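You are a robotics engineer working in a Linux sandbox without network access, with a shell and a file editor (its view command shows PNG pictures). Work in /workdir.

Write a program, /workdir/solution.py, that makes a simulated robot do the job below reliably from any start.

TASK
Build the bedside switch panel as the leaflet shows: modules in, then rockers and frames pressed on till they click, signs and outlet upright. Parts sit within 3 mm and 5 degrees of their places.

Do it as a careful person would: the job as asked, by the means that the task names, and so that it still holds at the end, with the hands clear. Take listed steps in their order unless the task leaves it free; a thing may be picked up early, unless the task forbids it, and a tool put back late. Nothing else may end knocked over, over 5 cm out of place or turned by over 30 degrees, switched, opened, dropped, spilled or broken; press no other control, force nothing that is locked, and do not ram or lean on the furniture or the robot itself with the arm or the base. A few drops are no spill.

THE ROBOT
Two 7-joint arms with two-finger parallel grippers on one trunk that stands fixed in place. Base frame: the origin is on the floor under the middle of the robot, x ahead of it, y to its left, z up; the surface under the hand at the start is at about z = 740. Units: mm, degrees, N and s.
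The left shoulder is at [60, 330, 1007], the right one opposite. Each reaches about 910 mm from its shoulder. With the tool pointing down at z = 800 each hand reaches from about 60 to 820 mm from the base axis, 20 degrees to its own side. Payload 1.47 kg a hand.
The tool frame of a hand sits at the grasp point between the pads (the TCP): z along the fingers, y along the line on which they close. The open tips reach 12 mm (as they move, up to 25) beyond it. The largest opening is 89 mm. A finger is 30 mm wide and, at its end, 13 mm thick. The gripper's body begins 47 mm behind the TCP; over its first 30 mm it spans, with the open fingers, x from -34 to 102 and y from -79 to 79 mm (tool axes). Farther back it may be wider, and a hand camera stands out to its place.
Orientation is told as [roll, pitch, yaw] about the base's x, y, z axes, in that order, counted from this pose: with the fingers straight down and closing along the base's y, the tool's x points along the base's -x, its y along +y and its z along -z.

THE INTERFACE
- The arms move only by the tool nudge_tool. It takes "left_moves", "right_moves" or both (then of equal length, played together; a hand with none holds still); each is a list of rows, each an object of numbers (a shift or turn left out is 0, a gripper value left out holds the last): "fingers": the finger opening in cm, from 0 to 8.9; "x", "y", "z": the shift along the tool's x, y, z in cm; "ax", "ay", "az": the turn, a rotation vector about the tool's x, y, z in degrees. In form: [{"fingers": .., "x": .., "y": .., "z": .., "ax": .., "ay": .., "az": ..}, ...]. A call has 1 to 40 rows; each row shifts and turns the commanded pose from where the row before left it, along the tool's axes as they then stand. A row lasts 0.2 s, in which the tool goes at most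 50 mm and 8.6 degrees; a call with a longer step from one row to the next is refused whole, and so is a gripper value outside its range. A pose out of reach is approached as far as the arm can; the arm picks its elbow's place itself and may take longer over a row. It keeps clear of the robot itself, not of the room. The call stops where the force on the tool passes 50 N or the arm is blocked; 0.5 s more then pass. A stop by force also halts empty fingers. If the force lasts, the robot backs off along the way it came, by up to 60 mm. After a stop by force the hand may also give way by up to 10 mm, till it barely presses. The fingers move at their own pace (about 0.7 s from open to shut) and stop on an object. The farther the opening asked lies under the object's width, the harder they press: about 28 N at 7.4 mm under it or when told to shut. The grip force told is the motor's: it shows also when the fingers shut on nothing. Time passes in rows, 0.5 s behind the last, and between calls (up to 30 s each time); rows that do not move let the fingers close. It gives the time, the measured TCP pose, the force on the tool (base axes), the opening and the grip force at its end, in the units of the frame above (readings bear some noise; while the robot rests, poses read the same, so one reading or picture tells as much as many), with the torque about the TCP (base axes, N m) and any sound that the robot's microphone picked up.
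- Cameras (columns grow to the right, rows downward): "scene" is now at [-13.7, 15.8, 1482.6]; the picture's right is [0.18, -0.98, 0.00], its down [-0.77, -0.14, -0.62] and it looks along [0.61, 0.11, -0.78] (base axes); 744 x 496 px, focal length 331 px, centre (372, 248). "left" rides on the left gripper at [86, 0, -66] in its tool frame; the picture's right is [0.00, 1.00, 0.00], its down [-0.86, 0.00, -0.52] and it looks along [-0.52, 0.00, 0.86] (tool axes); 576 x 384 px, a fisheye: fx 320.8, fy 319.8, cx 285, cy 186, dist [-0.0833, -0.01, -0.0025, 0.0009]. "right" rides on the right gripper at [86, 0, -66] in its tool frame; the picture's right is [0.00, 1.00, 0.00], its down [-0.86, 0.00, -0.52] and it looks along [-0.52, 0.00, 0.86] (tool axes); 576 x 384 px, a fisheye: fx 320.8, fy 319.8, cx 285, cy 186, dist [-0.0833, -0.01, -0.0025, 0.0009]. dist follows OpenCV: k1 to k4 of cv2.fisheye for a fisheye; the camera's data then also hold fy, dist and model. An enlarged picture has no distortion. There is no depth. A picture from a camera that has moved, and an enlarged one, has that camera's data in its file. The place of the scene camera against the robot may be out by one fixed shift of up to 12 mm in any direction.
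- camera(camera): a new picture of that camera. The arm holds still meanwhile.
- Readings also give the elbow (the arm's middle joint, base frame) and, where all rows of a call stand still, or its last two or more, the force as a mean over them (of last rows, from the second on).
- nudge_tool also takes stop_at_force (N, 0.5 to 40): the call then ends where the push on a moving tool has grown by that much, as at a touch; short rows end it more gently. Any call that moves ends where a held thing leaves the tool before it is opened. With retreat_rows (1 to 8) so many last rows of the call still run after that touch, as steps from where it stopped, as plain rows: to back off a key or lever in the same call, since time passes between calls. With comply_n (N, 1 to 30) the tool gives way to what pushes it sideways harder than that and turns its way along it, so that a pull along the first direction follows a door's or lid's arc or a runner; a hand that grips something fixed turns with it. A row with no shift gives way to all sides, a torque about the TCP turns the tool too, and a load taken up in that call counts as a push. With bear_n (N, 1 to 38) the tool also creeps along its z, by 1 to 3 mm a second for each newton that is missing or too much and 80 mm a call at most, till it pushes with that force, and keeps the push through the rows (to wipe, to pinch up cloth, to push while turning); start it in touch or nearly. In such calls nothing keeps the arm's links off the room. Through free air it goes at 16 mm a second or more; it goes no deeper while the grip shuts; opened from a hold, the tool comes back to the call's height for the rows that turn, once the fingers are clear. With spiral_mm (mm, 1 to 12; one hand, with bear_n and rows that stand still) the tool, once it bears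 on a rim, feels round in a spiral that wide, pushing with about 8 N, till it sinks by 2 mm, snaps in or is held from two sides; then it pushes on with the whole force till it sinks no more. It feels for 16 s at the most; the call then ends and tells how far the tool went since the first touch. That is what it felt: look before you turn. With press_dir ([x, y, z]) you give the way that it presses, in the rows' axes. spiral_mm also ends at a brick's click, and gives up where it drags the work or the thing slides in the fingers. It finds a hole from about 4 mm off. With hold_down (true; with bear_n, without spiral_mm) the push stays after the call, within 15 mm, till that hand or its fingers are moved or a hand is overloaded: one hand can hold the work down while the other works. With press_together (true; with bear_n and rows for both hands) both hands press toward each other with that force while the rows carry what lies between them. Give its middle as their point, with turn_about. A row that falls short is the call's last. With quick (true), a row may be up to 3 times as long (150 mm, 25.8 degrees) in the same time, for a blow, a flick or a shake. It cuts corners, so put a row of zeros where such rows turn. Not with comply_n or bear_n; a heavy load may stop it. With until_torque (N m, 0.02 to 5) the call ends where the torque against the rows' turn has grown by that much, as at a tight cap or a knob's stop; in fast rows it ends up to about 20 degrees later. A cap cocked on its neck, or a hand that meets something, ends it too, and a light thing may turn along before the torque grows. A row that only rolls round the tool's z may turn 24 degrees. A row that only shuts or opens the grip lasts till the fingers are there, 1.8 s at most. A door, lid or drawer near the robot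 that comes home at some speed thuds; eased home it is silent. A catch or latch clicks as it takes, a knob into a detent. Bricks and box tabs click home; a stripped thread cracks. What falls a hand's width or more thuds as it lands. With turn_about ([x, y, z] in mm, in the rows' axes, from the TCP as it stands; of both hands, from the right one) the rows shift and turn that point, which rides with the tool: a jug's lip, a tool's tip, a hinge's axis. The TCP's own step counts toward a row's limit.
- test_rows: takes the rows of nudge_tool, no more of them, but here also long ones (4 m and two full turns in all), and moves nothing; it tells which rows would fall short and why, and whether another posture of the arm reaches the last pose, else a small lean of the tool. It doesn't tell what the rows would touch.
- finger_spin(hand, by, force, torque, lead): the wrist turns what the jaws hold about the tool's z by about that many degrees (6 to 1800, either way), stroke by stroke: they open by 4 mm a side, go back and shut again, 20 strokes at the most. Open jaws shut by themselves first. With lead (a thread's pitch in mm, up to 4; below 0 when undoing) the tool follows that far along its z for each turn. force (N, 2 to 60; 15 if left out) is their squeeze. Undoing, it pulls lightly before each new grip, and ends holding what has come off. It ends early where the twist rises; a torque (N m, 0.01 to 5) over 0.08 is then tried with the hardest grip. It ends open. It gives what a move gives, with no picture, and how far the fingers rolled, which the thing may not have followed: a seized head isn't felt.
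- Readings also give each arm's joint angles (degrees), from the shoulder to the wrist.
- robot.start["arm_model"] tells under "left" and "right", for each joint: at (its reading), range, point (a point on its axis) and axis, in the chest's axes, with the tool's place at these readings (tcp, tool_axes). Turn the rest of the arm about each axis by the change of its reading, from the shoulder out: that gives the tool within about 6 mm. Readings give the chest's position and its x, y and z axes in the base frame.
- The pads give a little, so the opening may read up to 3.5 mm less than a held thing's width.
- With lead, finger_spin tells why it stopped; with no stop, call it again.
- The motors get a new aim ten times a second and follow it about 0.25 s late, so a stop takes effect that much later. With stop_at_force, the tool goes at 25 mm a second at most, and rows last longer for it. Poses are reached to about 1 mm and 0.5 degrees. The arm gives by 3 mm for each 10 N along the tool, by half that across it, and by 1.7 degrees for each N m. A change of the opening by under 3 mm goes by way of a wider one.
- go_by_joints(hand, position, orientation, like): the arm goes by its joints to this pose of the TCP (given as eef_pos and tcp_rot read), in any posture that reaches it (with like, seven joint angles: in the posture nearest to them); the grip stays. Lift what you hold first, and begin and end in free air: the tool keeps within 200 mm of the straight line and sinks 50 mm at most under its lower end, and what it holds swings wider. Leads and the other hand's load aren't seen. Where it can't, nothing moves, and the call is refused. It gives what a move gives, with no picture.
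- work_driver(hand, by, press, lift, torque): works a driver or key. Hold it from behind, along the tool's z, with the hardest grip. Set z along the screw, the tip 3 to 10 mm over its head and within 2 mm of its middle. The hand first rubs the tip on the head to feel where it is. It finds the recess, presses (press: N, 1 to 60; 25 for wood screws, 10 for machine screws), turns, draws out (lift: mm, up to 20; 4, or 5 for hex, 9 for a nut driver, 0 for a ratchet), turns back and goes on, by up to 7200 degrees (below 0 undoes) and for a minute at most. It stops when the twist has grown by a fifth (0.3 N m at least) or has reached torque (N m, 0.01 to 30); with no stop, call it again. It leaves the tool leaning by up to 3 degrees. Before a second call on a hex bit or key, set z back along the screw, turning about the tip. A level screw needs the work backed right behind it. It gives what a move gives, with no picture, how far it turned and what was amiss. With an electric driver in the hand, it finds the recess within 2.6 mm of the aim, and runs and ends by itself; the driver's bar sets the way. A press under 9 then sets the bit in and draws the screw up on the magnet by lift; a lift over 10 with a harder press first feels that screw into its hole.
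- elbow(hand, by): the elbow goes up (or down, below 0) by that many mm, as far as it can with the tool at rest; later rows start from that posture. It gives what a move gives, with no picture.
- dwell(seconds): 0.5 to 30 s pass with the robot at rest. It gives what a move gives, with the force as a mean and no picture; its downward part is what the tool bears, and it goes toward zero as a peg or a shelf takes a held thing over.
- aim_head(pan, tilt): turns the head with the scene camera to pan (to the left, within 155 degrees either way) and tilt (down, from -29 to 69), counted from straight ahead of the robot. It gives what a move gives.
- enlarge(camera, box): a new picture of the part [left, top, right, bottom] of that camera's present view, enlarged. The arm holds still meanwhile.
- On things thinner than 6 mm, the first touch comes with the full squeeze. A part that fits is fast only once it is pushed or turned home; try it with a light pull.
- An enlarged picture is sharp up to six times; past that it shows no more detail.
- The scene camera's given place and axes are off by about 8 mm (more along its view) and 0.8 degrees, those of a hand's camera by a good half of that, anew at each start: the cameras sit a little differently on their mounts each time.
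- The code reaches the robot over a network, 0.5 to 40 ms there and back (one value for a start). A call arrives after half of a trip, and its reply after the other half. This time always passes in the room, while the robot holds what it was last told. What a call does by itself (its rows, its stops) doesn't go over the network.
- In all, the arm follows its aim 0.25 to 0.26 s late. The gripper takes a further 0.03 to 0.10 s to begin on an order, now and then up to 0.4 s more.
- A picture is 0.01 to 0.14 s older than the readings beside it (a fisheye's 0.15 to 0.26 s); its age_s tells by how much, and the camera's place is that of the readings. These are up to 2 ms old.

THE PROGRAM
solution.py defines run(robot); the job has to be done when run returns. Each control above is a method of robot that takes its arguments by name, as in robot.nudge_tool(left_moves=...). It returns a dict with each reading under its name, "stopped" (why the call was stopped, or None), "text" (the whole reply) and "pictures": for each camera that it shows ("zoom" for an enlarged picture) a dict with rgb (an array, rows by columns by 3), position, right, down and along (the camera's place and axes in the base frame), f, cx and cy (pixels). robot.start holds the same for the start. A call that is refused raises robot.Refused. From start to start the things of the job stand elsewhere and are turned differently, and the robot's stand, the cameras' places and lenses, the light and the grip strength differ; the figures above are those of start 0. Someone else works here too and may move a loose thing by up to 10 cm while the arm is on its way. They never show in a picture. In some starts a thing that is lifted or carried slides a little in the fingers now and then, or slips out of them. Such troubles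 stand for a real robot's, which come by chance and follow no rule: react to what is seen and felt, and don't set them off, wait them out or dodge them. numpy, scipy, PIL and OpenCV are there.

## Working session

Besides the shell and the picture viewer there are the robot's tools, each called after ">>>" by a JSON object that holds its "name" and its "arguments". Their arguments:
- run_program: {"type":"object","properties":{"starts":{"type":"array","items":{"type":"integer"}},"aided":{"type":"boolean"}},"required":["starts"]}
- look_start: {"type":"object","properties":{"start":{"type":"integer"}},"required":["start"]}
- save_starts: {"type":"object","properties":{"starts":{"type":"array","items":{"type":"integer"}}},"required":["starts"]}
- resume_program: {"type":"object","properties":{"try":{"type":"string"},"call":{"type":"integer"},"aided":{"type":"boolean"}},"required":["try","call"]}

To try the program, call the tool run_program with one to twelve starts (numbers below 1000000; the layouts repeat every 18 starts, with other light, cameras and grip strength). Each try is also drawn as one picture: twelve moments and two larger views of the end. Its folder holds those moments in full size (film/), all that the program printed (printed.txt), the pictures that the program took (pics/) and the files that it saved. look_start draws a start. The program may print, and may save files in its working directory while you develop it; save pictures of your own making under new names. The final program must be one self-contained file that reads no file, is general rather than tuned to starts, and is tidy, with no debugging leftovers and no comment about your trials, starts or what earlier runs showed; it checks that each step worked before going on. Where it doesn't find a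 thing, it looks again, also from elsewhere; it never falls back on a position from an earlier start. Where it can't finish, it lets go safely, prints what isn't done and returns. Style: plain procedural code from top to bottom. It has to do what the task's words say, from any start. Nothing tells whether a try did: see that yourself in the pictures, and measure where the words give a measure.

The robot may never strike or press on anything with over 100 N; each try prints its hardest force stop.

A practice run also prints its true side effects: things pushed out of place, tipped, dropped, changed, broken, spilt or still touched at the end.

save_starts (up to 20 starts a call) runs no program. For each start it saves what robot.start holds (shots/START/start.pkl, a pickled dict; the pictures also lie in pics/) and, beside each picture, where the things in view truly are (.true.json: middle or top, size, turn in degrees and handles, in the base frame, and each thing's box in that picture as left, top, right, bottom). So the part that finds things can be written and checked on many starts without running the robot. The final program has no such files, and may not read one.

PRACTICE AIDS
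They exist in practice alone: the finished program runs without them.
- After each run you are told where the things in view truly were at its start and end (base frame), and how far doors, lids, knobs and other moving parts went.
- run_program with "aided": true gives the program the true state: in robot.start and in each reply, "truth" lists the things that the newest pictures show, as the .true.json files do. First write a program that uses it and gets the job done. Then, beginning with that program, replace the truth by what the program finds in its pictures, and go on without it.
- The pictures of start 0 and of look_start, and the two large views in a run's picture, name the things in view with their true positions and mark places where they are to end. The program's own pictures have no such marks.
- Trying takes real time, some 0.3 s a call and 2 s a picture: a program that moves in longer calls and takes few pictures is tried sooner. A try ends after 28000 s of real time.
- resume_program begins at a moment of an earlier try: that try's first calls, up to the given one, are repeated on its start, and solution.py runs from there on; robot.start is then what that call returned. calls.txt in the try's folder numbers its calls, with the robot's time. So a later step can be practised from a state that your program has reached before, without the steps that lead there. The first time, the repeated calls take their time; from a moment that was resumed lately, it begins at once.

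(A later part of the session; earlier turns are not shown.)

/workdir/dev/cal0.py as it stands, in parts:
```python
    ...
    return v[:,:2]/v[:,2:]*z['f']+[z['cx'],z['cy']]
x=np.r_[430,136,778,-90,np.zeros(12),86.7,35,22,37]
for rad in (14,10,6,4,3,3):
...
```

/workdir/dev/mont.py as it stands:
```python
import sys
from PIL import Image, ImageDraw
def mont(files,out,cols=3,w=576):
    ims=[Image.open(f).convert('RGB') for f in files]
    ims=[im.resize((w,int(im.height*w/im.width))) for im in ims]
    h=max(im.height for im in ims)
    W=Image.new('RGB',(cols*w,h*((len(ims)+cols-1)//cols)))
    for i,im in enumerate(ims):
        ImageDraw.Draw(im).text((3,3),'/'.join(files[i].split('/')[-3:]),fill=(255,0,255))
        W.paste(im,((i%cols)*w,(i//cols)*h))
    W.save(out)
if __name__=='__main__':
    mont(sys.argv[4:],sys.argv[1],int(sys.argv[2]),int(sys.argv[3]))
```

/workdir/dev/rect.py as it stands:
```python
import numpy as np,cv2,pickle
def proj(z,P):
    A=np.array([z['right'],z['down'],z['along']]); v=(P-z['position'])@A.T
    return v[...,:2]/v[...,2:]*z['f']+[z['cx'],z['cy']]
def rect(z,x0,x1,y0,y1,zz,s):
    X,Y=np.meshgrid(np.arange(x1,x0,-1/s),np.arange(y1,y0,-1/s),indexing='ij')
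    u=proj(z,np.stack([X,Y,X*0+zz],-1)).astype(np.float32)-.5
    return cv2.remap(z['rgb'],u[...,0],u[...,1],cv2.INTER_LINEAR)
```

```bash
cd /workdir; cat > dev/p.sh <<'EOF'
d=$(ls -d /workdir/runs/*/ | tail -1); echo $d; sed 's/joints allow a turn about the tool.s z of//' $d/printed.txt | cut -c1-${1:-260}
EOF
chmod +x dev/p.sh; dev/p.sh 330 | head -48
```

```text
/workdir/runs/007_start0/
2.0 left [ 350  550 1000] [349.0, 551.1, 999.7] [0.1, -0.2, -40.0] F [0.4, -0.2, -0.5] T [0.06, 0.01, 0.01] op 88.7 0.0 None ["left : [280.0, -130.0]"]
4.9 right [ 560 -150  850] [561.3, -147.9, 850.6] [-0.1, 0.1, -90.2] F [-0.5, -0.5, 0.2] T [-0.01, 0.0, 0.04] op 88.6 0.0 None ["right : [280.0, -110.0]"]
dwell 5.9 [561.0, -148.3, 850.7] [0.0, 0.1, -90.0] [0.1, 0.6, 1.8] 88.6 None
dwell 6.9 [561.0, -148.3, 850.7] [0.0, 0.1, -90.0] [0.2, 0.2, 0.0] 88.6 None
corr 8.0 [559.6, -149.8, 850.8] [0.0, 0.1, -90.0] [0.6, -0.3, 0.0] 88.6 None
corr 9.1 [559.7, -149.8, 849.7] [0.0, 0.1, -90.0] [0.1, 0.2, -0.5] 88.6 None
corr 10.2 [560.9, -150.8, 849.8] [0.1, -0.4, -90.0] [0.0, -0.1, -0.1] 88.6 None
corr 11.3 [559.7, -150.1, 849.8] [0.0, 0.1, -90.0] [0.7, 0.3, -0.5] 88.6 None
corr 12.4 [559.7, -150.1, 849.7] [0.0, 0.1, -90.0] [0.4, 0.3, 1.2] 88.6 None
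x+0.3 13.1 [559.7, -150.1, 849.7] [0.0, 0.1, -90.0] [-0.6, 1.0, 0.1] 88.6 None
x+0.3 13.8 [559.7, -150.1, 849.7] [0.0, 0.1, -90.0] [1.0, 0.0, -0.9] 88.6 None
x+0.3 14.6 [559.7, -150.1, 849.7] [0.0, 0.1, -90.0] [-0.1, 0.0, -1.0] 88.6 None
x+0.3 15.3 [559.7, -150.1, 849.7] [0.0, 0.1, -90.0] [0.0, 1.0, -0.1] 88.6 None
x+0.3 16.0 [559.7, -150.1, 849.7] [0.0, 0.1, -90.0] [-0.4, 1.3, 0.7] 88.6 None
x-0.3 16.7 [559.7, -150.1, 849.7] [0.0, 0.1, -90.0] [-0.3, -0.2, -0.7] 88.6 None
x-0.3 17.4 [559.7, -150.1, 849.7] [0.0, 0.1, -90.0] [-0.1, 0.8, 0.1] 88.6 None
x-0.3 18.1 [558.6, -150.4, 849.7] [0.0, 0.1, -90.0] [-0.2, 0.6, -0.1] 88.6 None
x-0.3 18.8 [559.7, -150.2, 849.9] [0.0, 0.1, -90.0] [-1.1, -0.3, 0.5] 88.6 None
x-0.3 19.5 [559.6, -150.2, 849.8] [0.0, 0.1, -90.0] [0.2, -0.2, 0.0] 88.6 None
y+0.3 20.2 [558.9, -151.6, 849.7] [0.0, 0.1, -90.0] [0.2, 0.1, 0.1] 88.6 None
y+0.3 20.9 [560.2, -151.2, 850.9] [0.0, 0.1, -90.0] [-0.3, -0.3, 0.4] 88.6 None
y+0.3 21.6 [559.8, -151.3, 849.6] [0.0, 0.1, -90.0] [0.1, -0.1, 0.0] 88.6 None
y+0.3 22.3 [560.8, -151.2, 849.7] [0.0, 0.1, -90.0] [-0.2, 0.5, -0.7] 88.6 None
y+0.3 23.0 [560.8, -151.2, 850.7] [0.0, 0.1, -90.0] [-0.1, 0.3, 0.3] 88.6 None
y-0.3 23.7 [560.4, -152.4, 850.6] [0.0, 0.1, -90.0] [-0.5, 1.0, -0.6] 88.6 None
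y-0.3 24.4 [560.4, -152.4, 850.6] [0.0, 0.1, -90.0] [0.2, 0.1, 0.2] 88.6 None
y-0.3 25.1 [560.3, -152.4, 850.5] [0.0, 0.1, -90.0] [0.0, -0.2, -0.6] 88.6 None
y-0.3 25.9 [558.8, -151.4, 850.5] [0.0, 0.1, -90.0] [0.4, -0.5, 0.0] 88.6 None
y-0.3 26.6 [558.9, -151.6, 850.5] [0.0, 0.1, -90.0] [-0.2, 0.2, 0.4] 88.6 None
z+0.3 27.3 [559.0, -151.6, 849.4] [0.0, 0.1, -90.0] [-0.5, -0.2, 0.4] 88.6 None
z+0.3 28.0 [559.0, -151.6, 849.6] [0.0, 0.1, -90.0] [0.7, -0.4, -0.5] 88.6 None
z+0.3 28.7 [559.0, -151.6, 849.6] [0.0, 0.1, -90.0] [-0.2, -0.2, -1.2] 88.6 None
z+0.3 29.4 [558.7, -150.3, 848.5] [0.0, 0.1, -90.0] [-0.3, -0.7, -1.0] 88.6 None
z+0.3 30.1 [558.7, -150.5, 847.8] [0.0, 0.1, -90.0] [-0.2, -0.6, -0.9] 88.6 None
z-0.3 30.8 [558.7, -150.5, 847.9] [0.0, 0.1, -90.0] [-0.4, 0.1, 0.8] 88.6 None
z-0.3 31.5 [558.9, -150.4, 848.8] [0.0, 0.1, -90.0] [-0.5, 0.4, -0.1] 88.6 None
z-0.3 32.2 [558.9, -150.4, 848.6] [0.0, 0.1, -90.0] [0.2, -0.4, 0.4] 88.6 None
z-0.3 32.9 [558.8, -150.4, 848.6] [0.0, 0.1, -90.0] [-0.7, 0.0, 0.3] 88.6 None
z-0.3 33.6 [558.8, -150.5, 849.6] [0.0, 0.1, -90.0] [-0.3, -0.2, -1.3] 88.6 None
az+0.2 34.3 [558.9, -150.4, 849.6] [0.0, 0.1, -90.0] [-0.7, -0.1, -0.6] 88.6 None
az+0.2 35.0 [558.8, -150.6, 850.8] [0.0, 0.1, -90.5] [-0.3, -0.2, 0.8] 88.6 None
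az+0.2 35.7 [558.7, -150.5, 849.6] [0.0, 0.1, -90.5] [-0.2, 0.0, 0.6] 88.6 None
az+0.2 36.5 [558.7, -150.5, 849.6] [0.0, 0.1, -90.5] [0.4, 0.1, -0.2] 88.6 None
az-0.2 37.1 [558.8, -150.5, 849.7] [0.0, 0.1, -90.5] [0.5, -0.2, 0.7] 88.6 None
az-0.2 37.9 [558.9, -150.4, 850.9] [0.0, 0.1, -90.5] [-0.6, 0.8, 0.0] 88.6 None
az-0.2 38.7 [558.8, -151.4, 850.6] [0.0, 0.1, -90.5] [0.4, -0.7, -0.2] 88.6 None
az-0.2 39.4 [558.8, -151.4, 850.6] [0.0, 0.1, -90.0] [-0.8, 0.0, 0.3] 88.6 None
```

```bash
cd /workdir; mkdir -p src; cat > dev/lib0.py <<'EOF'
import math, pickle, time
import numpy as np, cv2
from scipy.spatial.transform import Rotation
from types import SimpleNamespace
X,Y,Z=np.eye(3)
SHOULDER={'left':np.array([60.,330,1007]),'right':np.array([60.,-330,1007])}
def rot(v): return Rotation.from_rotvec(np.asarray(v,float),degrees=True).as_matrix()
def rotvec(R): return Rotation.from_matrix(R).as_rotvec(degrees=True)
def pose(p=(0,0,0),R=np.eye(3)):
    T=np.eye(4);T[:3,:3]=R;T[:3,3]=p;return T
def wrap(a): return (a+180)%360-180
DOWN=np.diag([-1.,1,-1])
def down(p,yaw,pitch=0): return pose(p,rot(Z*yaw)@DOWN@rot(Y*pitch))
def azimuth(h,p): d=p-SHOULDER[h]; return math.degrees(math.atan2(d[1],d[0]))
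def split(h,T):
    z=T[:3,2]; a=np.cross(-Z,z); s=np.linalg.norm(a)
    swing=a/max(s,1e-9)*math.degrees(math.atan2(s,-z[2]))
    x=rot(-swing)@T[:3,0]
    return swing,wrap(math.degrees(math.atan2(x[1],x[0]))-azimuth(h,T[:3,3]))
def join(h,p,swing,w): return pose(p,rot(swing)@down(p,w+azimuth(h,p)+180)[:3,:3])
def line(h,A,B,step=45,turn=8,j7=None):
    (sa,wa),(sb,wb)=split(h,A),split(h,B)
    if j7 is not None and abs(j7)>100 and abs(wa+j7)>180: wa-=360*np.sign(wa)
    d=B[:3,3]-A[:3,3]
    n=max(1,math.ceil(np.linalg.norm(d)/step))
    while True:
        P=[join(h,A[:3,3]+t*d,sa+t*(sb-sa),wa+t*(wb-wa)) for t in np.linspace(0,1,n+1)]
        m=max(np.linalg.norm(rotvec(a[:3,:3].T@b[:3,:3])) for a,b in zip(P,P[1:]))
        if m<=turn: return P
        n=math.ceil(n*m/turn)
def rows_of(P,f=None):
    out=[]
    for a,b in zip(P,P[1:]):
        D=np.linalg.inv(a)@b
        r=dict(zip(('x','y','z','ax','ay','az'),map(float,np.r_[D[:3,3]/10,rotvec(D[:3,:3])])))
        if f is not None: r['fingers']=f/10
        out.append(r)
    return out
class B:
    def __init__(s,robot):
        s.r=robot; s.last=dict(robot.start); s.log=[]; s.aim={h:s.tcp(h) for h in SHOULDER}; s.t0=time.time()
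    def upd(s,r):
        s.last.update({k:v for k,v in r.items() if k!='pictures'}); return r
    def tcp(s,h): return pose(s.last[h+'_eef_pos'],Rotation.from_euler('xyz',s.last[h+'_tcp_rot'],degrees=True).as_matrix()@DOWN)
    def home(s,h,T):
        p=T[:3,3]; az=azimuth(h,p); w=split(h,T)[1]
        like=[az if h=='right' else -az,0,0,120,0,70,-w]
        r=s.upd(s.r.go_by_joints(hand=h,position=p.tolist(),orientation=Rotation.from_matrix(T[:3,:3]@DOWN).as_euler('xyz',degrees=True).tolist(),like=like))
        s.aim[h]=T; s.say(h,r,'home')
    def go(s,h,T,f=None,step=45,turn=8,still=0,say=None,**kw):
        rows=rows_of(line(h,s.aim[h],T,step,turn,s.last[h+'_joint angles'][6]),f)+[{}]*still
        while rows:
            r=s.upd(s.r.nudge_tool(**{h+'_moves':rows[:40]},**kw)); rows=rows[40:]
            if r['stopped']: break
        s.aim[h]=s.tcp(h) if r['stopped'] or 'out of reach' in r['text'] or 'bear_n' in kw or 'comply_n' in kw else T
        if say or r['stopped']: s.say(h,r,say)
        return r
    def raw(s,h,rows,say='raw',**kw):
        r=s.upd(s.r.nudge_tool(**{h+'_moves':rows},**kw)); s.aim[h]=s.tcp(h); s.say(h,r,say); return r
    def say(s,h,r,tag=''):
        ex=[l for l in r['text'].split('\n') if not l.startswith(('left_','right_','chest','time_s','head pan')) and 'joints allow' not in l]
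        print(tag,r['time_s'],f'({time.time()-s.t0:.0f})',h[0],r[h+'_eef_pos'],r[h+'_tcp_rot'],'err',np.round(s.tcp(h)[:3,3]-s.aim[h][:3,3],1),'F',r[h+'_contact_force'],'op',r[h+'_opening'],r[h+'_finger_force'],ex or '')
    def grip(s,h,f):
        r=s.upd(s.r.nudge_tool(**{h+'_moves':[dict(fingers=f/10)]})); s.say(h,r,'grip'); return r
    def shot(s,h,pt,span,tag=''):
        T=s.tcp(h); c=s.r.start['pictures'][h]
        A=T[:3,:3]@np.array([[0,1,0],[-.856,0,-.517],[-.517,0,.856]]).T
        v=A.T@(np.array(pt)-T[:3,3]-T[:3,:3]@[86,0,-66.]); th=np.arccos(v[2]/np.linalg.norm(v)); k=c['dist']
        u=v[:2]/max(1e-9,np.linalg.norm(v[:2]))*th*(1+k[0]*th**2+k[1]*th**4)*c['f']+[c['cx'],c['cy']]
        u[0]=np.clip(u[0],span/2,576-span/2);u[1]=np.clip(u[1],span/2,384-span/2)
        r=s.r.enlarge(camera=h,box=[int(x) for x in (u[0]-span/2,u[1]-span/2,u[0]+span/2,u[1]+span/2)])
        z=dict(r['pictures']['zoom'],hand=h,tcp=T,tag=tag,joints=s.last[h+'_joint angles'],opening=s.last[h+'_opening'],truth=r.get('truth'))
        s.log.append(z); return z
    def save(s): pickle.dump(s.log,open('log.pkl','wb'))
def lookpose(pt,yaw,pitch,dist,ang=25):
    R=down((0,0,0),yaw,pitch)[:3,:3]
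    a=np.radians(ang); d=np.array([-np.sin(a),0,np.cos(a)])
    return pose(np.array(pt)-R@(np.array([86,0,-66.])+d*dist),R)
EOF
cat > solution.py <<'EOF'
import sys
sys.path.insert(0,'/workdir/dev')
from lib0 import *
def run(robot):
    b=B(robot)
    b.home('left',down([330,560,1020],-140))
    b.home('right',down([330,-560,1020],140))
    b.log.append(dict(robot.camera(camera='scene')['pictures']['scene'],hand='scene',tag='scene'))
    h='right'
    for pt,yaw,pitch,d,ang,span in (([430,6,777],-90,0,170,25,300),([430,180,777],-90,0,170,25,300),([430,90,777],-90,0,300,25,260),([430,90,777],180,0,300,10,260),([430,90,777],180,0,160,30,330),
            ([430,90,777],90,0,170,25,300),([430,0,777],90,0,170,25,300),([430,90,777],135,-20,200,25,300),([430,90,777],-135,20,200,25,300),([430,90,777],-50,0,200,25,300)):
        b.go(h,lookpose(pt,yaw,pitch,d,ang),still=3,say='p'); b.shot(h,pt,span,'panel'); print(b.last[h+'_joint angles'])
    for tag,pt,span in (('wsm',[548,-15,767],130),('nsm',[530,120,767],130),('om',[548,-93,768],170),('nr',[543,72,754],130),('wr',[660,-102,754],130),('cf',[440,-170,756],250)):
        for yaw,pitch in ((-50,-10),(-135,-10),(110,-10)):
            b.go(h,lookpose(pt,yaw,pitch,190,30),still=3,say=tag); b.shot(h,pt,span,tag)
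    b.save()
EOF
```

```text
(no output)
```

>>> {"name": "run_program", "arguments": {"starts": [0]}}

```text
start 0: the program ran to its end; ended at 114 s after 59 calls; force stops 0; side effects: none; picture: runs/008_start0/film.png
truly, at the start (base frame, mm): wide switch module middle [550.0, 354.0, 767.0], turned 79.0 degrees; wide switch module middle [548.0, -15.0, 767.0], turned -90.0 degrees; wide switch module middle [685.0, 423.0, 763.0], turned 149.0 degrees; wide switch module middle [706.0, 84.0, 755.0], turned -178.0 degrees; narrow switch module middle [706.0, 346.0, 749.0], turned 37.0 degrees; narrow switch module middle [530.0, 120.0, 767.0], turned -90.0 degrees; narrow switch module middle [445.0, 557.0, 752.0], turned 100.0 degrees; outlet module middle [548.0, -93.0, 768.0], turned -90.0 degrees; wide rocker middle [668.0, -156.0, 754.0], turned -98.0 degrees; wide rocker middle [628.0, 280.0, 754.0], turned -90.0 degrees; wide rocker middle [660.0, -102.0, 754.0], turned -109.0 degrees; wide rocker middle [642.0, 216.0, 754.0], turned -135.0 degrees; narrow rocker middle [620.0, 397.0, 754.0], turned 164.0 degrees; narrow rocker middle [618.0, 144.0, 754.0], turned -124.0 degrees; narrow rocker middle [543.0, 72.0, 754.0], turned 127.0 degrees; cover frame middle [425.0, 425.0, 756.0], turned -90.0 degrees
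truly, at the end (base frame, mm): wide switch module middle [550.0, 354.0, 767.0], turned 79.0 degrees; wide switch module middle [548.0, -15.0, 767.0], turned -90.0 degrees; wide switch module middle [685.0, 423.0, 763.0], turned 149.0 degrees; wide switch module middle [706.0, 84.0, 755.0], turned -178.0 degrees; narrow switch module middle [706.0, 346.0, 749.0], turned 37.0 degrees; narrow switch module middle [530.0, 120.0, 767.0], turned -90.0 degrees; narrow switch module middle [445.0, 557.0, 752.0], turned 100.0 degrees; outlet module middle [548.0, -93.0, 768.0], turned -90.0 degrees; wide rocker middle [668.0, -156.0, 754.0], turned -98.0 degrees; wide rocker middle [628.0, 280.0, 754.0], turned -90.0 degrees; wide rocker middle [660.0, -102.0, 754.0], turned -109.0 degrees; wide rocker middle [642.0, 216.0, 754.0], turned -135.0 degrees; narrow rocker middle [620.0, 397.0, 754.0], turned 164.0 degrees; narrow rocker middle [618.0, 144.0, 754.0], turned -124.0 degrees; narrow rocker middle [543.0, 72.0, 754.0], turned 127.0 degrees; cover frame middle [425.0, 425.0, 756.0], turned -90.0 degrees
.1, 0.8, 0.1] op 88.6 0.1 
[28.1, 23.5, 11.1, 101.2, 17.9, 59.3, 73.6]
p 33.0 (33) r [400.6, 60.8, 885.4] [0.0, 20.1, -135.1] err [-0.5 -0.3  0.6] F [-0.3, 0.5, -0.5] op 88.6 0.1 
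[29.5, 5.0, 19.4, 133.4, -7.9, 22.0, 10.4]
p 36.4 (37) r [430.7, 87.8, 894.3] [0.0, 0.0, -50.1] err [-0.2 -1.1  2. ] F [0.1, -0.5, -0.3] op 88.6 0.1 
[23.2, 23.3, 28.9, 101.9, -13.0, 58.1, -72.8]
wsm 38.1 (39) r [530.2, 1.2, 866.1] [0.0, -9.9, -50.0] err [-1.1 -3.7  3.6] F [-0.3, 0.1, 0.0] op 88.6 0.1 
wsm 41.5 (43) r [565.5, 3.4, 863.5] [0.0, -10.0, -134.9] err [-0.9  0.   1. ] F [-1.2, 0.3, -0.1] op 88.6 0.0 
wsm 45.6 (47) r [556.2, -38.1, 863.8] [0.3, -9.8, 110.0] err [-0.7  1.3  1.3] F [0.4, -0.7, -0.4] op 88.6 0.1 
nsm 52.0 (52) r [513.6, 139.5, 863.5] [-0.2, -10.1, -50.1] err [ 0.3 -0.4  1. ] F [-1.1, 0.3, 0.5] op 88.6 0.1 
nsm 54.7 (56) r [545.8, 137.7, 863.2] [-0.3, -9.3, -131.2] err [0. 0. 0.] F [0.4, 0.7, -0.7] op 88.6 0.1 ['right hand out of reach, approached as far as the arm can: row 11 (row 11: the arm is stretched; short by 3.0 mm and 4.0 degrees)']
nsm 58.8 (59) r [538.6, 95.4, 864.0] [0.1, -10.0, 110.2] err [-0.3 -0.2  1.5] F [0.7, -0.3, 0.5] op 88.6 0.1 
om 65.2 (64) r [531.0, -73.1, 864.8] [0.1, -10.2, -49.8] err [-0.3  0.   1.3] F [0.6, -0.2, 0.4] op 88.6 0.1 
om 68.5 (68) r [565.8, -74.4, 863.2] [0.2, -10.1, -134.7] err [-0.6  0.2 -0.3] F [0.4, -0.6, 0.1] op 88.6 0.1 
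om 72.7 (72) r [555.8, -117.4, 865.5] [-0.1, -9.9, 110.3] err [-1.1  0.   2. ] F [-0.6, -0.7, 0.0] op 88.6 0.2 
nr 79.0 (76) r [526.1, 92.3, 850.9] [-0.1, -9.9, -50.0] err [-0.2  0.4  1.4] F [-0.7, -0.1, -0.6] op 88.6 0.0 
nr 82.4 (80) r [560.5, 90.7, 851.2] [0.3, -10.0, -134.7] err [-0.9  0.3  1.7] F [0.5, -0.3, -0.2] op 88.6 0.1 
nr 86.5 (84) r [551.0, 46.9, 850.9] [0.1, -9.8, 110.3] err [-0.9 -0.7  1.4] F [-1.3, 0.5, -0.2] op 88.6 0.1 
wr 92.9 (91) r [642.0, -82.0, 851.9] [0.0, -10.0, -49.8] err [-1.3  0.1  2.4] F [0.3, -0.8, 0.3] op 88.6 0.0 
wr 96.2 (95) r [677.7, -82.2, 850.5] [0.1, -10.2, -134.7] err [-0.7  1.4  1. ] F [-0.8, 0.8, -0.3] op 88.6 0.0 
wr 100.3 (100) r [668.9, -125.5, 851.2] [0.2, -9.7, 110.4] err [0.  0.9 1.7] F [0.4, 0.3, 0.4] op 88.6 0.1 
cf 106.7 (107) r [423.4, -149.7, 852.6] [-0.1, -10.3, -49.9] err [0.1 0.4 1.1] F [-0.1, -1.0, -0.2] op 88.6 0.1 
cf 110.0 (110) r [457.6, -151.4, 854.0] [0.2, -10.1, -134.9] err [-0.8  0.2  2.5] F [-0.1, 0.6, -0.9] op 88.6 0.1 
cf 114.2 (114) r [449.5, -194.0, 854.3] [0.0, -9.8, 110.1] err [0.6 0.4 2.8] F [-0.3, -0.7, -1.0] op 88.6 0.0
```

```bash
cd /workdir; dev/p.sh 200 | head -24;  python3 dev/mont.py pics/m.png 6 310 $(ls runs/008_start0/pics/*zoom.png | tail -n 18); sed -i 's/^L=pickle.load(open(sys.argv\[1\],.rb.))/L=[z for z in pickle.load(open(sys.argv[1],"rb")) if z.get("tag","panel")=="panel"]/; s/430,136,778,-90,np.zeros(12),86.7,35,22,37/430.3,139.5,777,-89.8,-.1,1.65,-2.2,0,.37,0,np.zeros(6),89,36,22.5,38/' dev/cal0.py; python3 dev/cal0.py runs/008_start0/log.pkl
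```

```text
/workdir/runs/008_start0/
home 3.8 (2) l [330.1, 559.9, 1020.0] [0.2, 0.0, -140.2] err [ 0.1 -0.1  0. ] F [0.3, 0.1, -0.7] op 88.7 0.0 
home 7.4 (4) r [329.0, -560.5, 1019.8] [-0.1, 0.1, 139.9] err [-1.  -0.5 -0.2] F [-0.6, -0.1, 0.2] op 88.6 0.0 
p 12.5 (8) r [431.7, -6.8, 866.2] [-0.1, -0.2, -90.2] err [1.7 1.4 1.1] F [-0.2, 0.8, -0.7] op 88.6 0.1 
[11.8, 13.3, 30.5, 120.1, -9.0, 48.9, -42.2]
p 14.5 (11) r [426.0, 167.4, 863.3] [0.2, 0.0, -90.1] err [-4.   1.6 -1.8] F [-0.7, -0.1, -0.1] op 88.6 0.2 
[32.0, 37.5, 28.6, 86.4, -19.7, 61.0, -24.7]
p 16.2 (14) r [430.2, 130.8, 982.1] [0.2, 0.0, -90.0] err [ 0.2  0.  -0.8] F [-0.1, -0.1, -0.2] op 88.6 0.1 
[27.4, 26.3, 31.2, 83.4, -14.0, 74.0, -30.2]
p 19.7 (17) r [396.2, 89.2, 1008.0] [-0.1, 0.2, 179.8] err [ 0.1 -0.8  1.6] F [0.5, -0.3, -0.1] op 88.6 0.1 
[33.0, 12.3, 20.6, 95.8, -4.6, 72.5, 54.6]
p 21.7 (20) r [426.5, 90.7, 851.8] [0.0, 0.0, 179.9] err [2.5 0.7 2.2] F [-0.2, 0.6, 0.3] op 88.6 0.2 
[33.1, 25.1, 17.8, 104.8, -9.5, 51.7, 55.4]
p 25.2 (23) r [429.9, 104.2, 865.9] [0.2, 0.1, 90.2] err [-0.1  0.   0.8] F [0.0, -0.6, -1.0] op 88.6 0.1 
[46.9, 25.2, 3.1, 100.6, -1.5, 54.4, 140.3]
p 26.8 (26) r [429.6, 14.9, 869.6] [0.0, 0.1, 90.1] err [-0.4  0.7  4.5] F [0.5, -0.1, -0.1] op 88.6 0.1 
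[41.8, 13.4, 1.3, 117.0, -0.5, 49.6, 133.2]
p 29.3 (29) r [456.8, 62.2, 887.4] [0.0, -19.8, 135.0] err [-0.1 -0.9  1.6] F [-0.1, 0.8, 0.1] op 88.6 0.1 
[28.1, 23.5, 11.1, 101.2, 17.9, 59.3, 73.6]
p 33.0 (33) r [400.6, 60.8, 885.4] [0.0, 20.1, -135.1] err [-0.5 -0.3  0.6] F [-0.3, 0.5, -0.5] op 88.6 0.1 
[29.5, 5.0, 19.4, 133.4, -7.9, 22.0, 10.4]
p 36.4 (37) r [430.7, 87.8, 894.3] [0.0, 0.0, -50.1] err [-0.2 -1.1  2. ] F [0.1, -0.5, -0.3] op 88.6 0.1 
[23.2, 23.3, 28.9, 101.9, -13.0, 58.1, -72.8]
wsm 38.1 (39) r [530.2, 1.2, 866.1] [0.0, -9.9, -50.0] err [-1.1 -3.7  3.6] F [-0.3, 0.1, 0.0] op 88.6 0.1 
[ 4.3066e+02  1.3951e+02  7.7626e+02 -8.9950e+01  2.8000e-01  8.7000e-01
 -1.5300e+00 -1.7000e-01  2.4000e-01  6.0000e-02  0.0000e+00  0.0000e+00
 -0.0000e+00 -0.0000e+00 -0.0000e+00  0.0000e+00  8.9060e+01  3.6010e+01
  2.2590e+01  3.7920e+01]
right 122 0.29 [-0.33  0.  ] 0.18
right 220 0.21 [0.2  0.22] 0.12
right 240 0.23 [-0.19 -1.07] 0.09
right 248 0.1 [0.4  0.03] 0.07
right 202 0.5 [ 0.11 -0.5 ] 0.13
right 220 0.2 [0.12 0.52] 0.15
right 174 0.3 [-0.34  0.01] 0.11
right 310 0.17 [ 0.34 -0.05] 0.14
right 236 0.17 [-0.25 -0.05] 0.11
right 223 0.3 [ 0.57 -0.43] 0.2
```

View /workdir/pics/m.png

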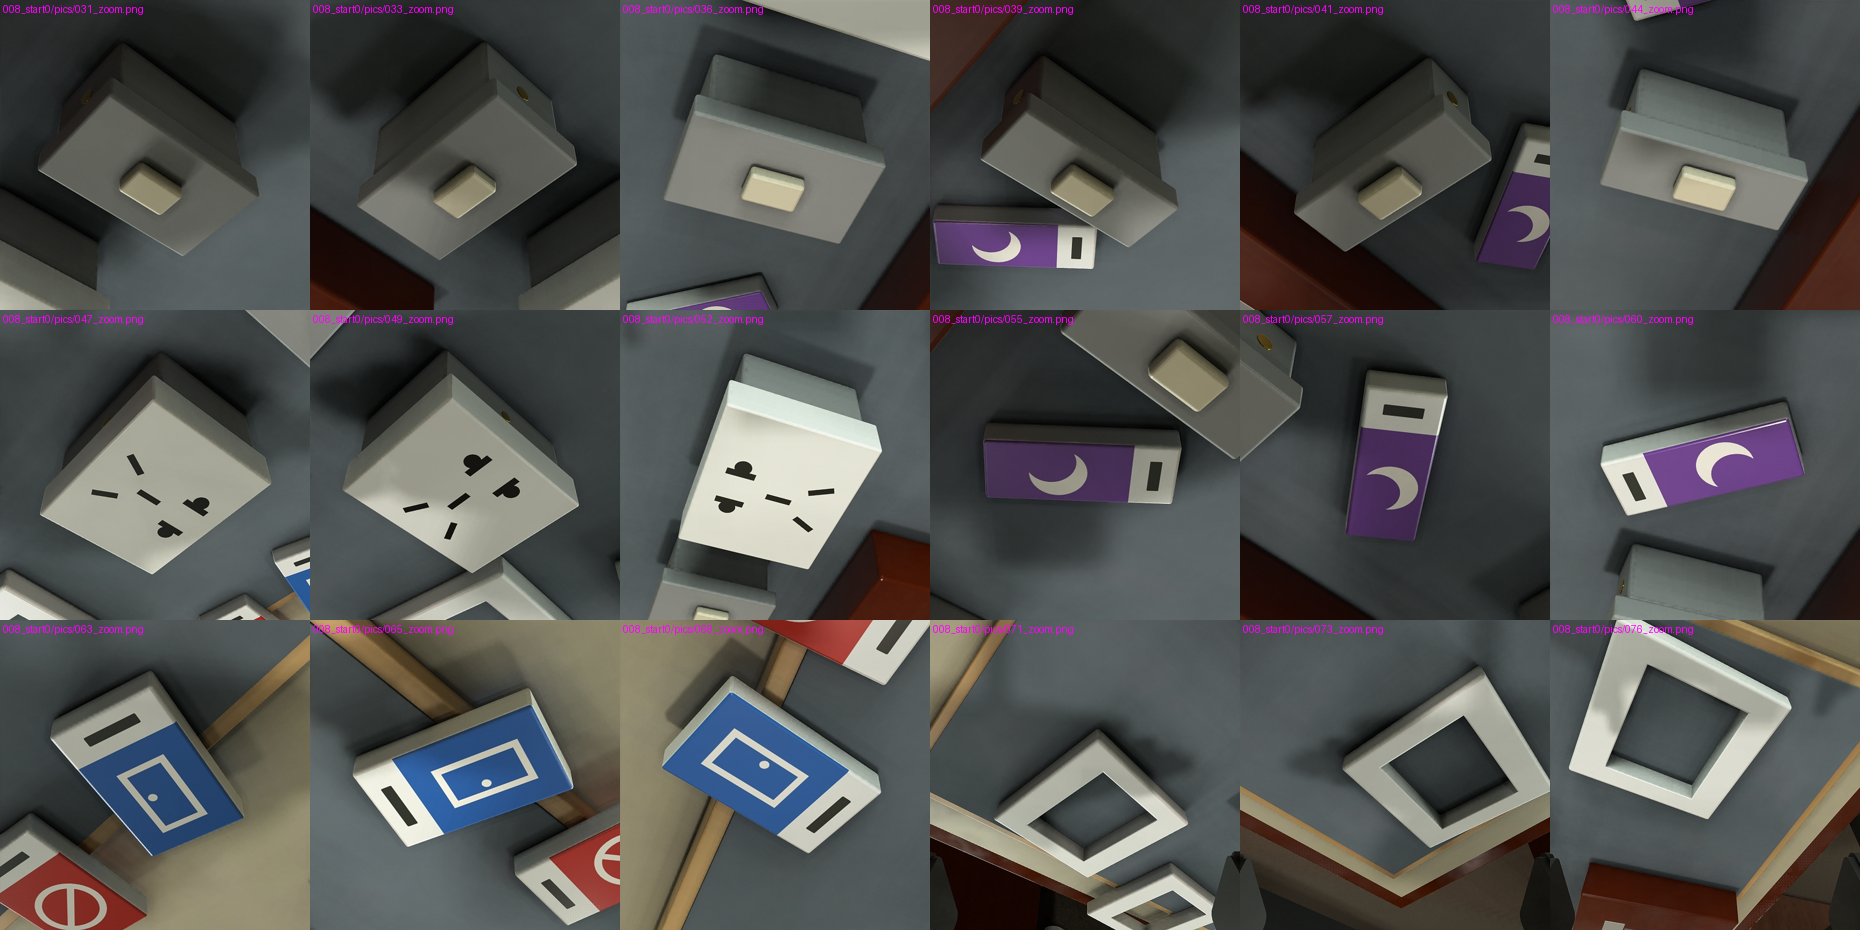

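```bash
cd /workdir; cat > dev/dims.py <<'EOF'
import sys; sys.path.insert(0,'dev')
from lib0 import *
from scipy.optimize import least_squares
np.set_printoptions(suppress=True,precision=2,linewidth=150)
L=pickle.load(open('runs/008_start0/log.pkl','rb'))
off=np.array([.28,.87,-1.53,-.17,.24,.06])
def view(z):
    A=np.array([z['right'],z['down'],z['along']]).T
    U,_,V=np.linalg.svd(A)
    im=cv2.GaussianBlur(np.log(z['rgb'].astype(np.float32)+20),(0,0),1.0)
    return dict(T=pose(z['position'],U@V)@pose(off[:3],rot(off[3:])),f=z['f'],c=np.array([z['cx'],z['cy']])-.5,im=im,rgb=z['rgb'])
def proj(v,P):
    q=(P-v['T'][:3,3])@v['T'][:3,:3]; return q[:,:2]/q[:,2:]*v['f']+v['c']
def bx(w,l,z0,z1): return np.array([[-w/2,-l/2,z0],[w/2,l/2,z1]])
def samples(boxes,n=12):
    P=[];D=[]
    for b in boxes:
        for ax in range(3):
            o=[k for k in range(3) if k!=ax]
            for i in (0,1):
                for j in (0,1):
                    for t in np.linspace(.15,.85,n):
                        p=np.zeros(3);p[ax]=b[0,ax]+t*(b[1,ax]-b[0,ax]);p[o[0]]=b[i,o[0]];p[o[1]]=b[j,o[1]]
                        P.append(p);D.append(np.eye(3)[ax])
    return np.array(P),np.array(D)
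def hidden(P,eye,boxes):
    d=eye-P; h=np.zeros(len(P),bool)
    for b in boxes:
        t0=(b[0]+.05-P)/d;t1=(b[1]-.05-P)/d
        a=np.minimum(t0,t1).max(1);c=np.maximum(t0,t1).min(1)
        h|=(a<c)&(c>0)
    return h
def mod(d): return [bx(d[0],d[1],0,d[2]),bx(d[3],d[4],d[2],d[5]),bx(d[6],d[7],d[5],d[8])]
def out(d): return [bx(d[0],d[1],0,d[2]),bx(d[3],d[4],d[2],d[5])]
def rock(d): return [bx(d[0],d[1],0,d[2])]
def fr(d): return [bx(d[0],d[1],0,d[2]),bx(d[3],d[4],0,d[2])]
def frocc(d): return [np.array([[s*d[3]/2,-d[1]/2,0],[s*d[0]/2,d[1]/2,d[2]]])[::1] for s in (1,)]+[np.array([[-d[0]/2,-d[1]/2,0],[-d[3]/2,d[1]/2,d[2]]]),np.array([[-d[0]/2,d[4]/2,0],[d[0]/2,d[1]/2,d[2]]]),np.array([[-d[0]/2,-d[1]/2,0],[d[0]/2,-d[4]/2,d[2]]])]
ims=[]
for tag,x0,fn in (('wsm',[548,-15,-90,27,42,24,29.6,49,31,8,13,34],mod),('nsm',[530,120,-90,17,42,24,19.4,49,31,8,13,34],mod),('om',[548,-93,-90,57,42,24,60,50,36],out),('nr',[543,72,127,20,50,8],rock),('wr',[660,-102,-109,30,50,8],rock)):
    V=[view(z) for z in L if z['tag']==tag]; x=np.array(x0,float)
    def world(x):
        P,D=samples(fn(x[3:]));R=rot(Z*x[2]);return P,P@R.T+[x[0],x[1],750],D@R.T,R
    for rad in (14,10,7,5,4,3):
        obs=[];P,W,D,R=world(x)
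        for v in V:
            eye=R.T@(v['T'][:3,3]-[x[0],x[1],750]); ok=~hidden(P,eye,fn(x[3:]))
            u=proj(v,W);t=proj(v,W+D)-u;t/=np.linalg.norm(t,axis=1)[:,None];n=t[:,::-1]*[1,-1]
            s=np.arange(-rad-1,rad+1.1,.5)
            pf=0
            for k in (-3,-1,1,3):
                q=(u[:,None]+s[None,:,None]*n[:,None]+k*t[:,None]).astype(np.float32); pf=pf+cv2.remap(v['im'],q[...,0],q[...,1],cv2.INTER_CUBIC)/4
            g=np.linalg.norm(np.gradient(pf,axis=1),axis=2)*2
            pk=(g>=np.roll(g,1,1))&(g>=np.roll(g,-1,1)); pk[:,[0,-1]]=0
            k=(pk*np.minimum(g,.1)*np.exp(-.5*(s/rad*1.3)**2)).argmax(1); gi=g[np.arange(len(k)),k]
            obs.append((ok&(gi>.02)&(k>0),u+s[k][:,None]*n,n))
        def res(x):
            W=world(x)[1]
            return np.concatenate([((proj(v,W)-q)*n).sum(1)[ok] for v,(ok,q,n) in zip(V,obs)]+[(x-x0)*.3])
        x=least_squares(res,x,loss='cauchy',f_scale=rad/4).x
    print(tag,x,np.median(abs(res(x))))
    P,W,D,R=world(x)
    for v,(ok,q,n) in zip(V,obs):
        gx=cv2.Sobel(v['im'],cv2.CV_32F,1,0)/8;gy=cv2.Sobel(v['im'],cv2.CV_32F,0,1)/8
        g=np.clip(np.sqrt((gx**2+gy**2).sum(2))*4000,0,255).astype(np.uint8); im=np.dstack([g]*3)
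        for u in proj(v,W)[ok]: cv2.circle(im,tuple(np.round(u).astype(int)),2,(0,0,255),-1)
        ims.append(im)
cv2.imwrite('pics/m.png',np.vstack([np.hstack(ims[i:i+3]) for i in (0,3)]))
EOF
python3 dev/dims.py
```

```text
wsm [548.87 -15.38 -90.31  25.78  41.98  20.4   28.64  48.69  28.     7.43  13.9   32.36] 0.6162386063578695
nsm [530.42 119.68 -90.29  17.31  40.56  20.89  18.94  48.36  28.54   7.86  12.97  32.91] 0.6348520142282044
om [548.76 -93.33 -90.05  56.88  42.28  20.34  59.08  49.71  34.47] 0.6702497101703238
nr [543.67  71.45 127.34  19.58  50.12   6.26] 0.45090207617960665
wr [ 660.56 -102.5  -109.57   29.8    49.7     5.91] 0.620063159043226
```

View /workdir/pics/m.png

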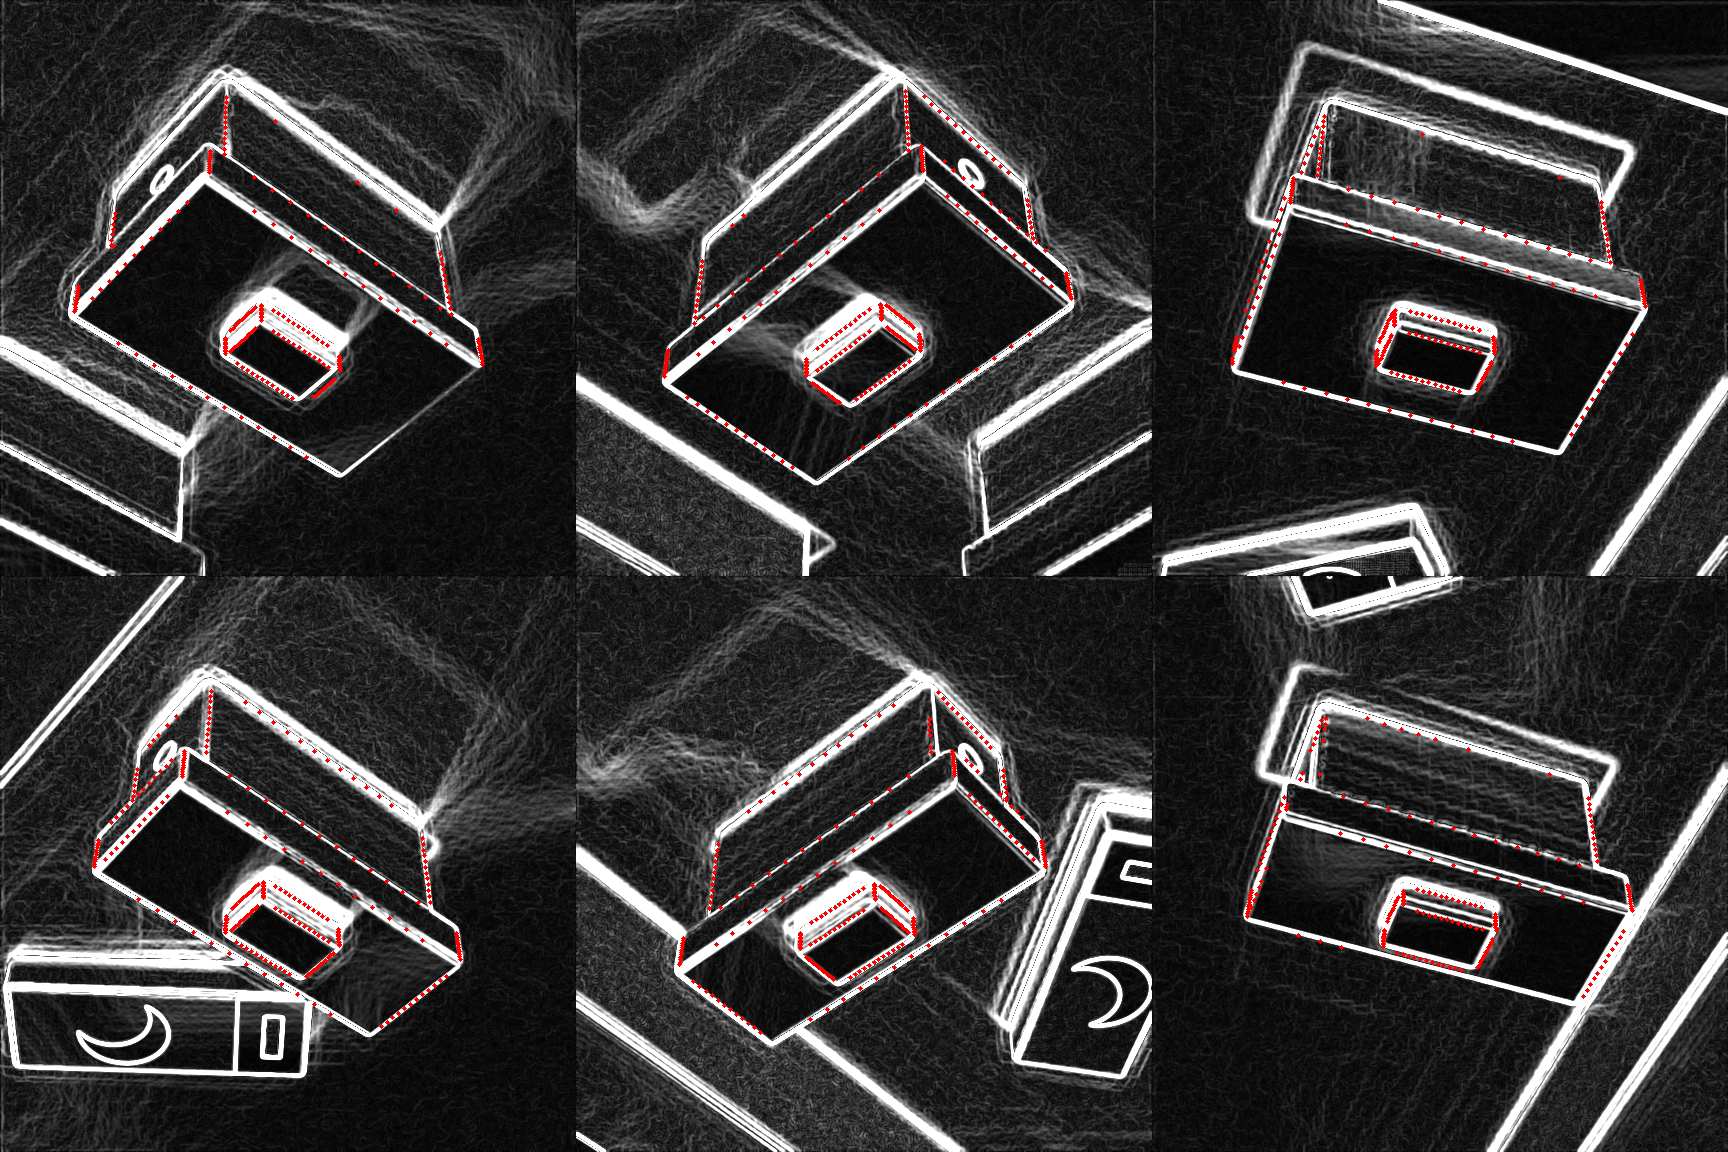

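```bash
cd /workdir; sed -i 's/\[x\[0\],x\[1\],750\]/[x[0],x[1],748.3]/g; s/27,42,24,29.6,49,31,8,13,34/27,42,22,29.6,49,30,8,13,34/; s/17,42,24,19.4,49,31,8,13,34/17,42,22,19.4,49,30,8,13,34/; s/57,42,24,60,50,36/57,42,22,60,50,36/; s/(14,10,7,5,4,3)/(10,7,5,4,3)/' dev/dims.py; python3 dev/dims.py
cat > dev/r2.py <<'EOF'
exec(open('dev/dims.py').read().split("ims=[]")[0])
def rect(v,T,w,l,s):
    x,y=np.meshgrid(np.arange(-w/2,w/2,1/s)+.5/s,-(np.arange(-l/2,l/2,1/s)+.5/s))
    P=np.stack([x,y,0*x],-1).reshape(-1,3)@T[:3,:3].T+T[:3,3]
    u=proj(v,P).reshape(*x.shape,2).astype(np.float32)
    im=cv2.remap(v['rgb'],u[...,0],u[...,1],cv2.INTER_CUBIC)
    for k in range(0,int(w),5): im[:(12 if k%10==0 else 6),int(k*s)]=(0,255,0)
    for k in range(0,int(l),5): im[int(k*s),:(12 if k%10==0 else 6)]=(0,255,0)
    return im
g=lambda tag,i:view([z for z in L if z['tag']==tag][i])
a=[rect(g('om',2),pose([548.76,-93.33,784.4],rot(Z*-90.05)),70,60,10),rect(g('nr',2),pose([543.67,71.45,756.3],rot(Z*127.34)),40,60,10),rect(g('wr',1),pose([660.56,-102.5,756.1],rot(Z*-109.57)),40,60,10)]
b=[rect(g('panel',4),pose([430.66,139.5-44.5,776.2],rot(Z*-89.95)),70,60,10),rect(g('panel',1),pose([430.66,139.5+44.5,776.2],rot(Z*-89.95)),80,60,10)]
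cv2.imwrite('pics/m.png',np.vstack([np.hstack(a),np.hstack(b)])[...,::-1])
EOF
python3 dev/r2.py
```

```text
wsm [548.64 -15.59 -90.08  25.68  42.12  21.75  28.79  49.02  29.28   8.16  13.33  33.37] 0.6801869501013
nsm [530.56 119.73 -90.11  16.3   41.46  22.37  18.59  48.68  29.81   8.05  13.45  33.84] 0.686502979174516
om [548.8  -93.38 -89.97  56.2   41.6   22.1   59.1   49.7   36.17] 0.5043299638482961
nr [543.58  71.67 127.23  19.15  50.11   8.07] 0.5875390303264656
wr [ 660.54 -102.48 -109.42   29.66   49.7     7.6 ] 0.5633450612798748
```

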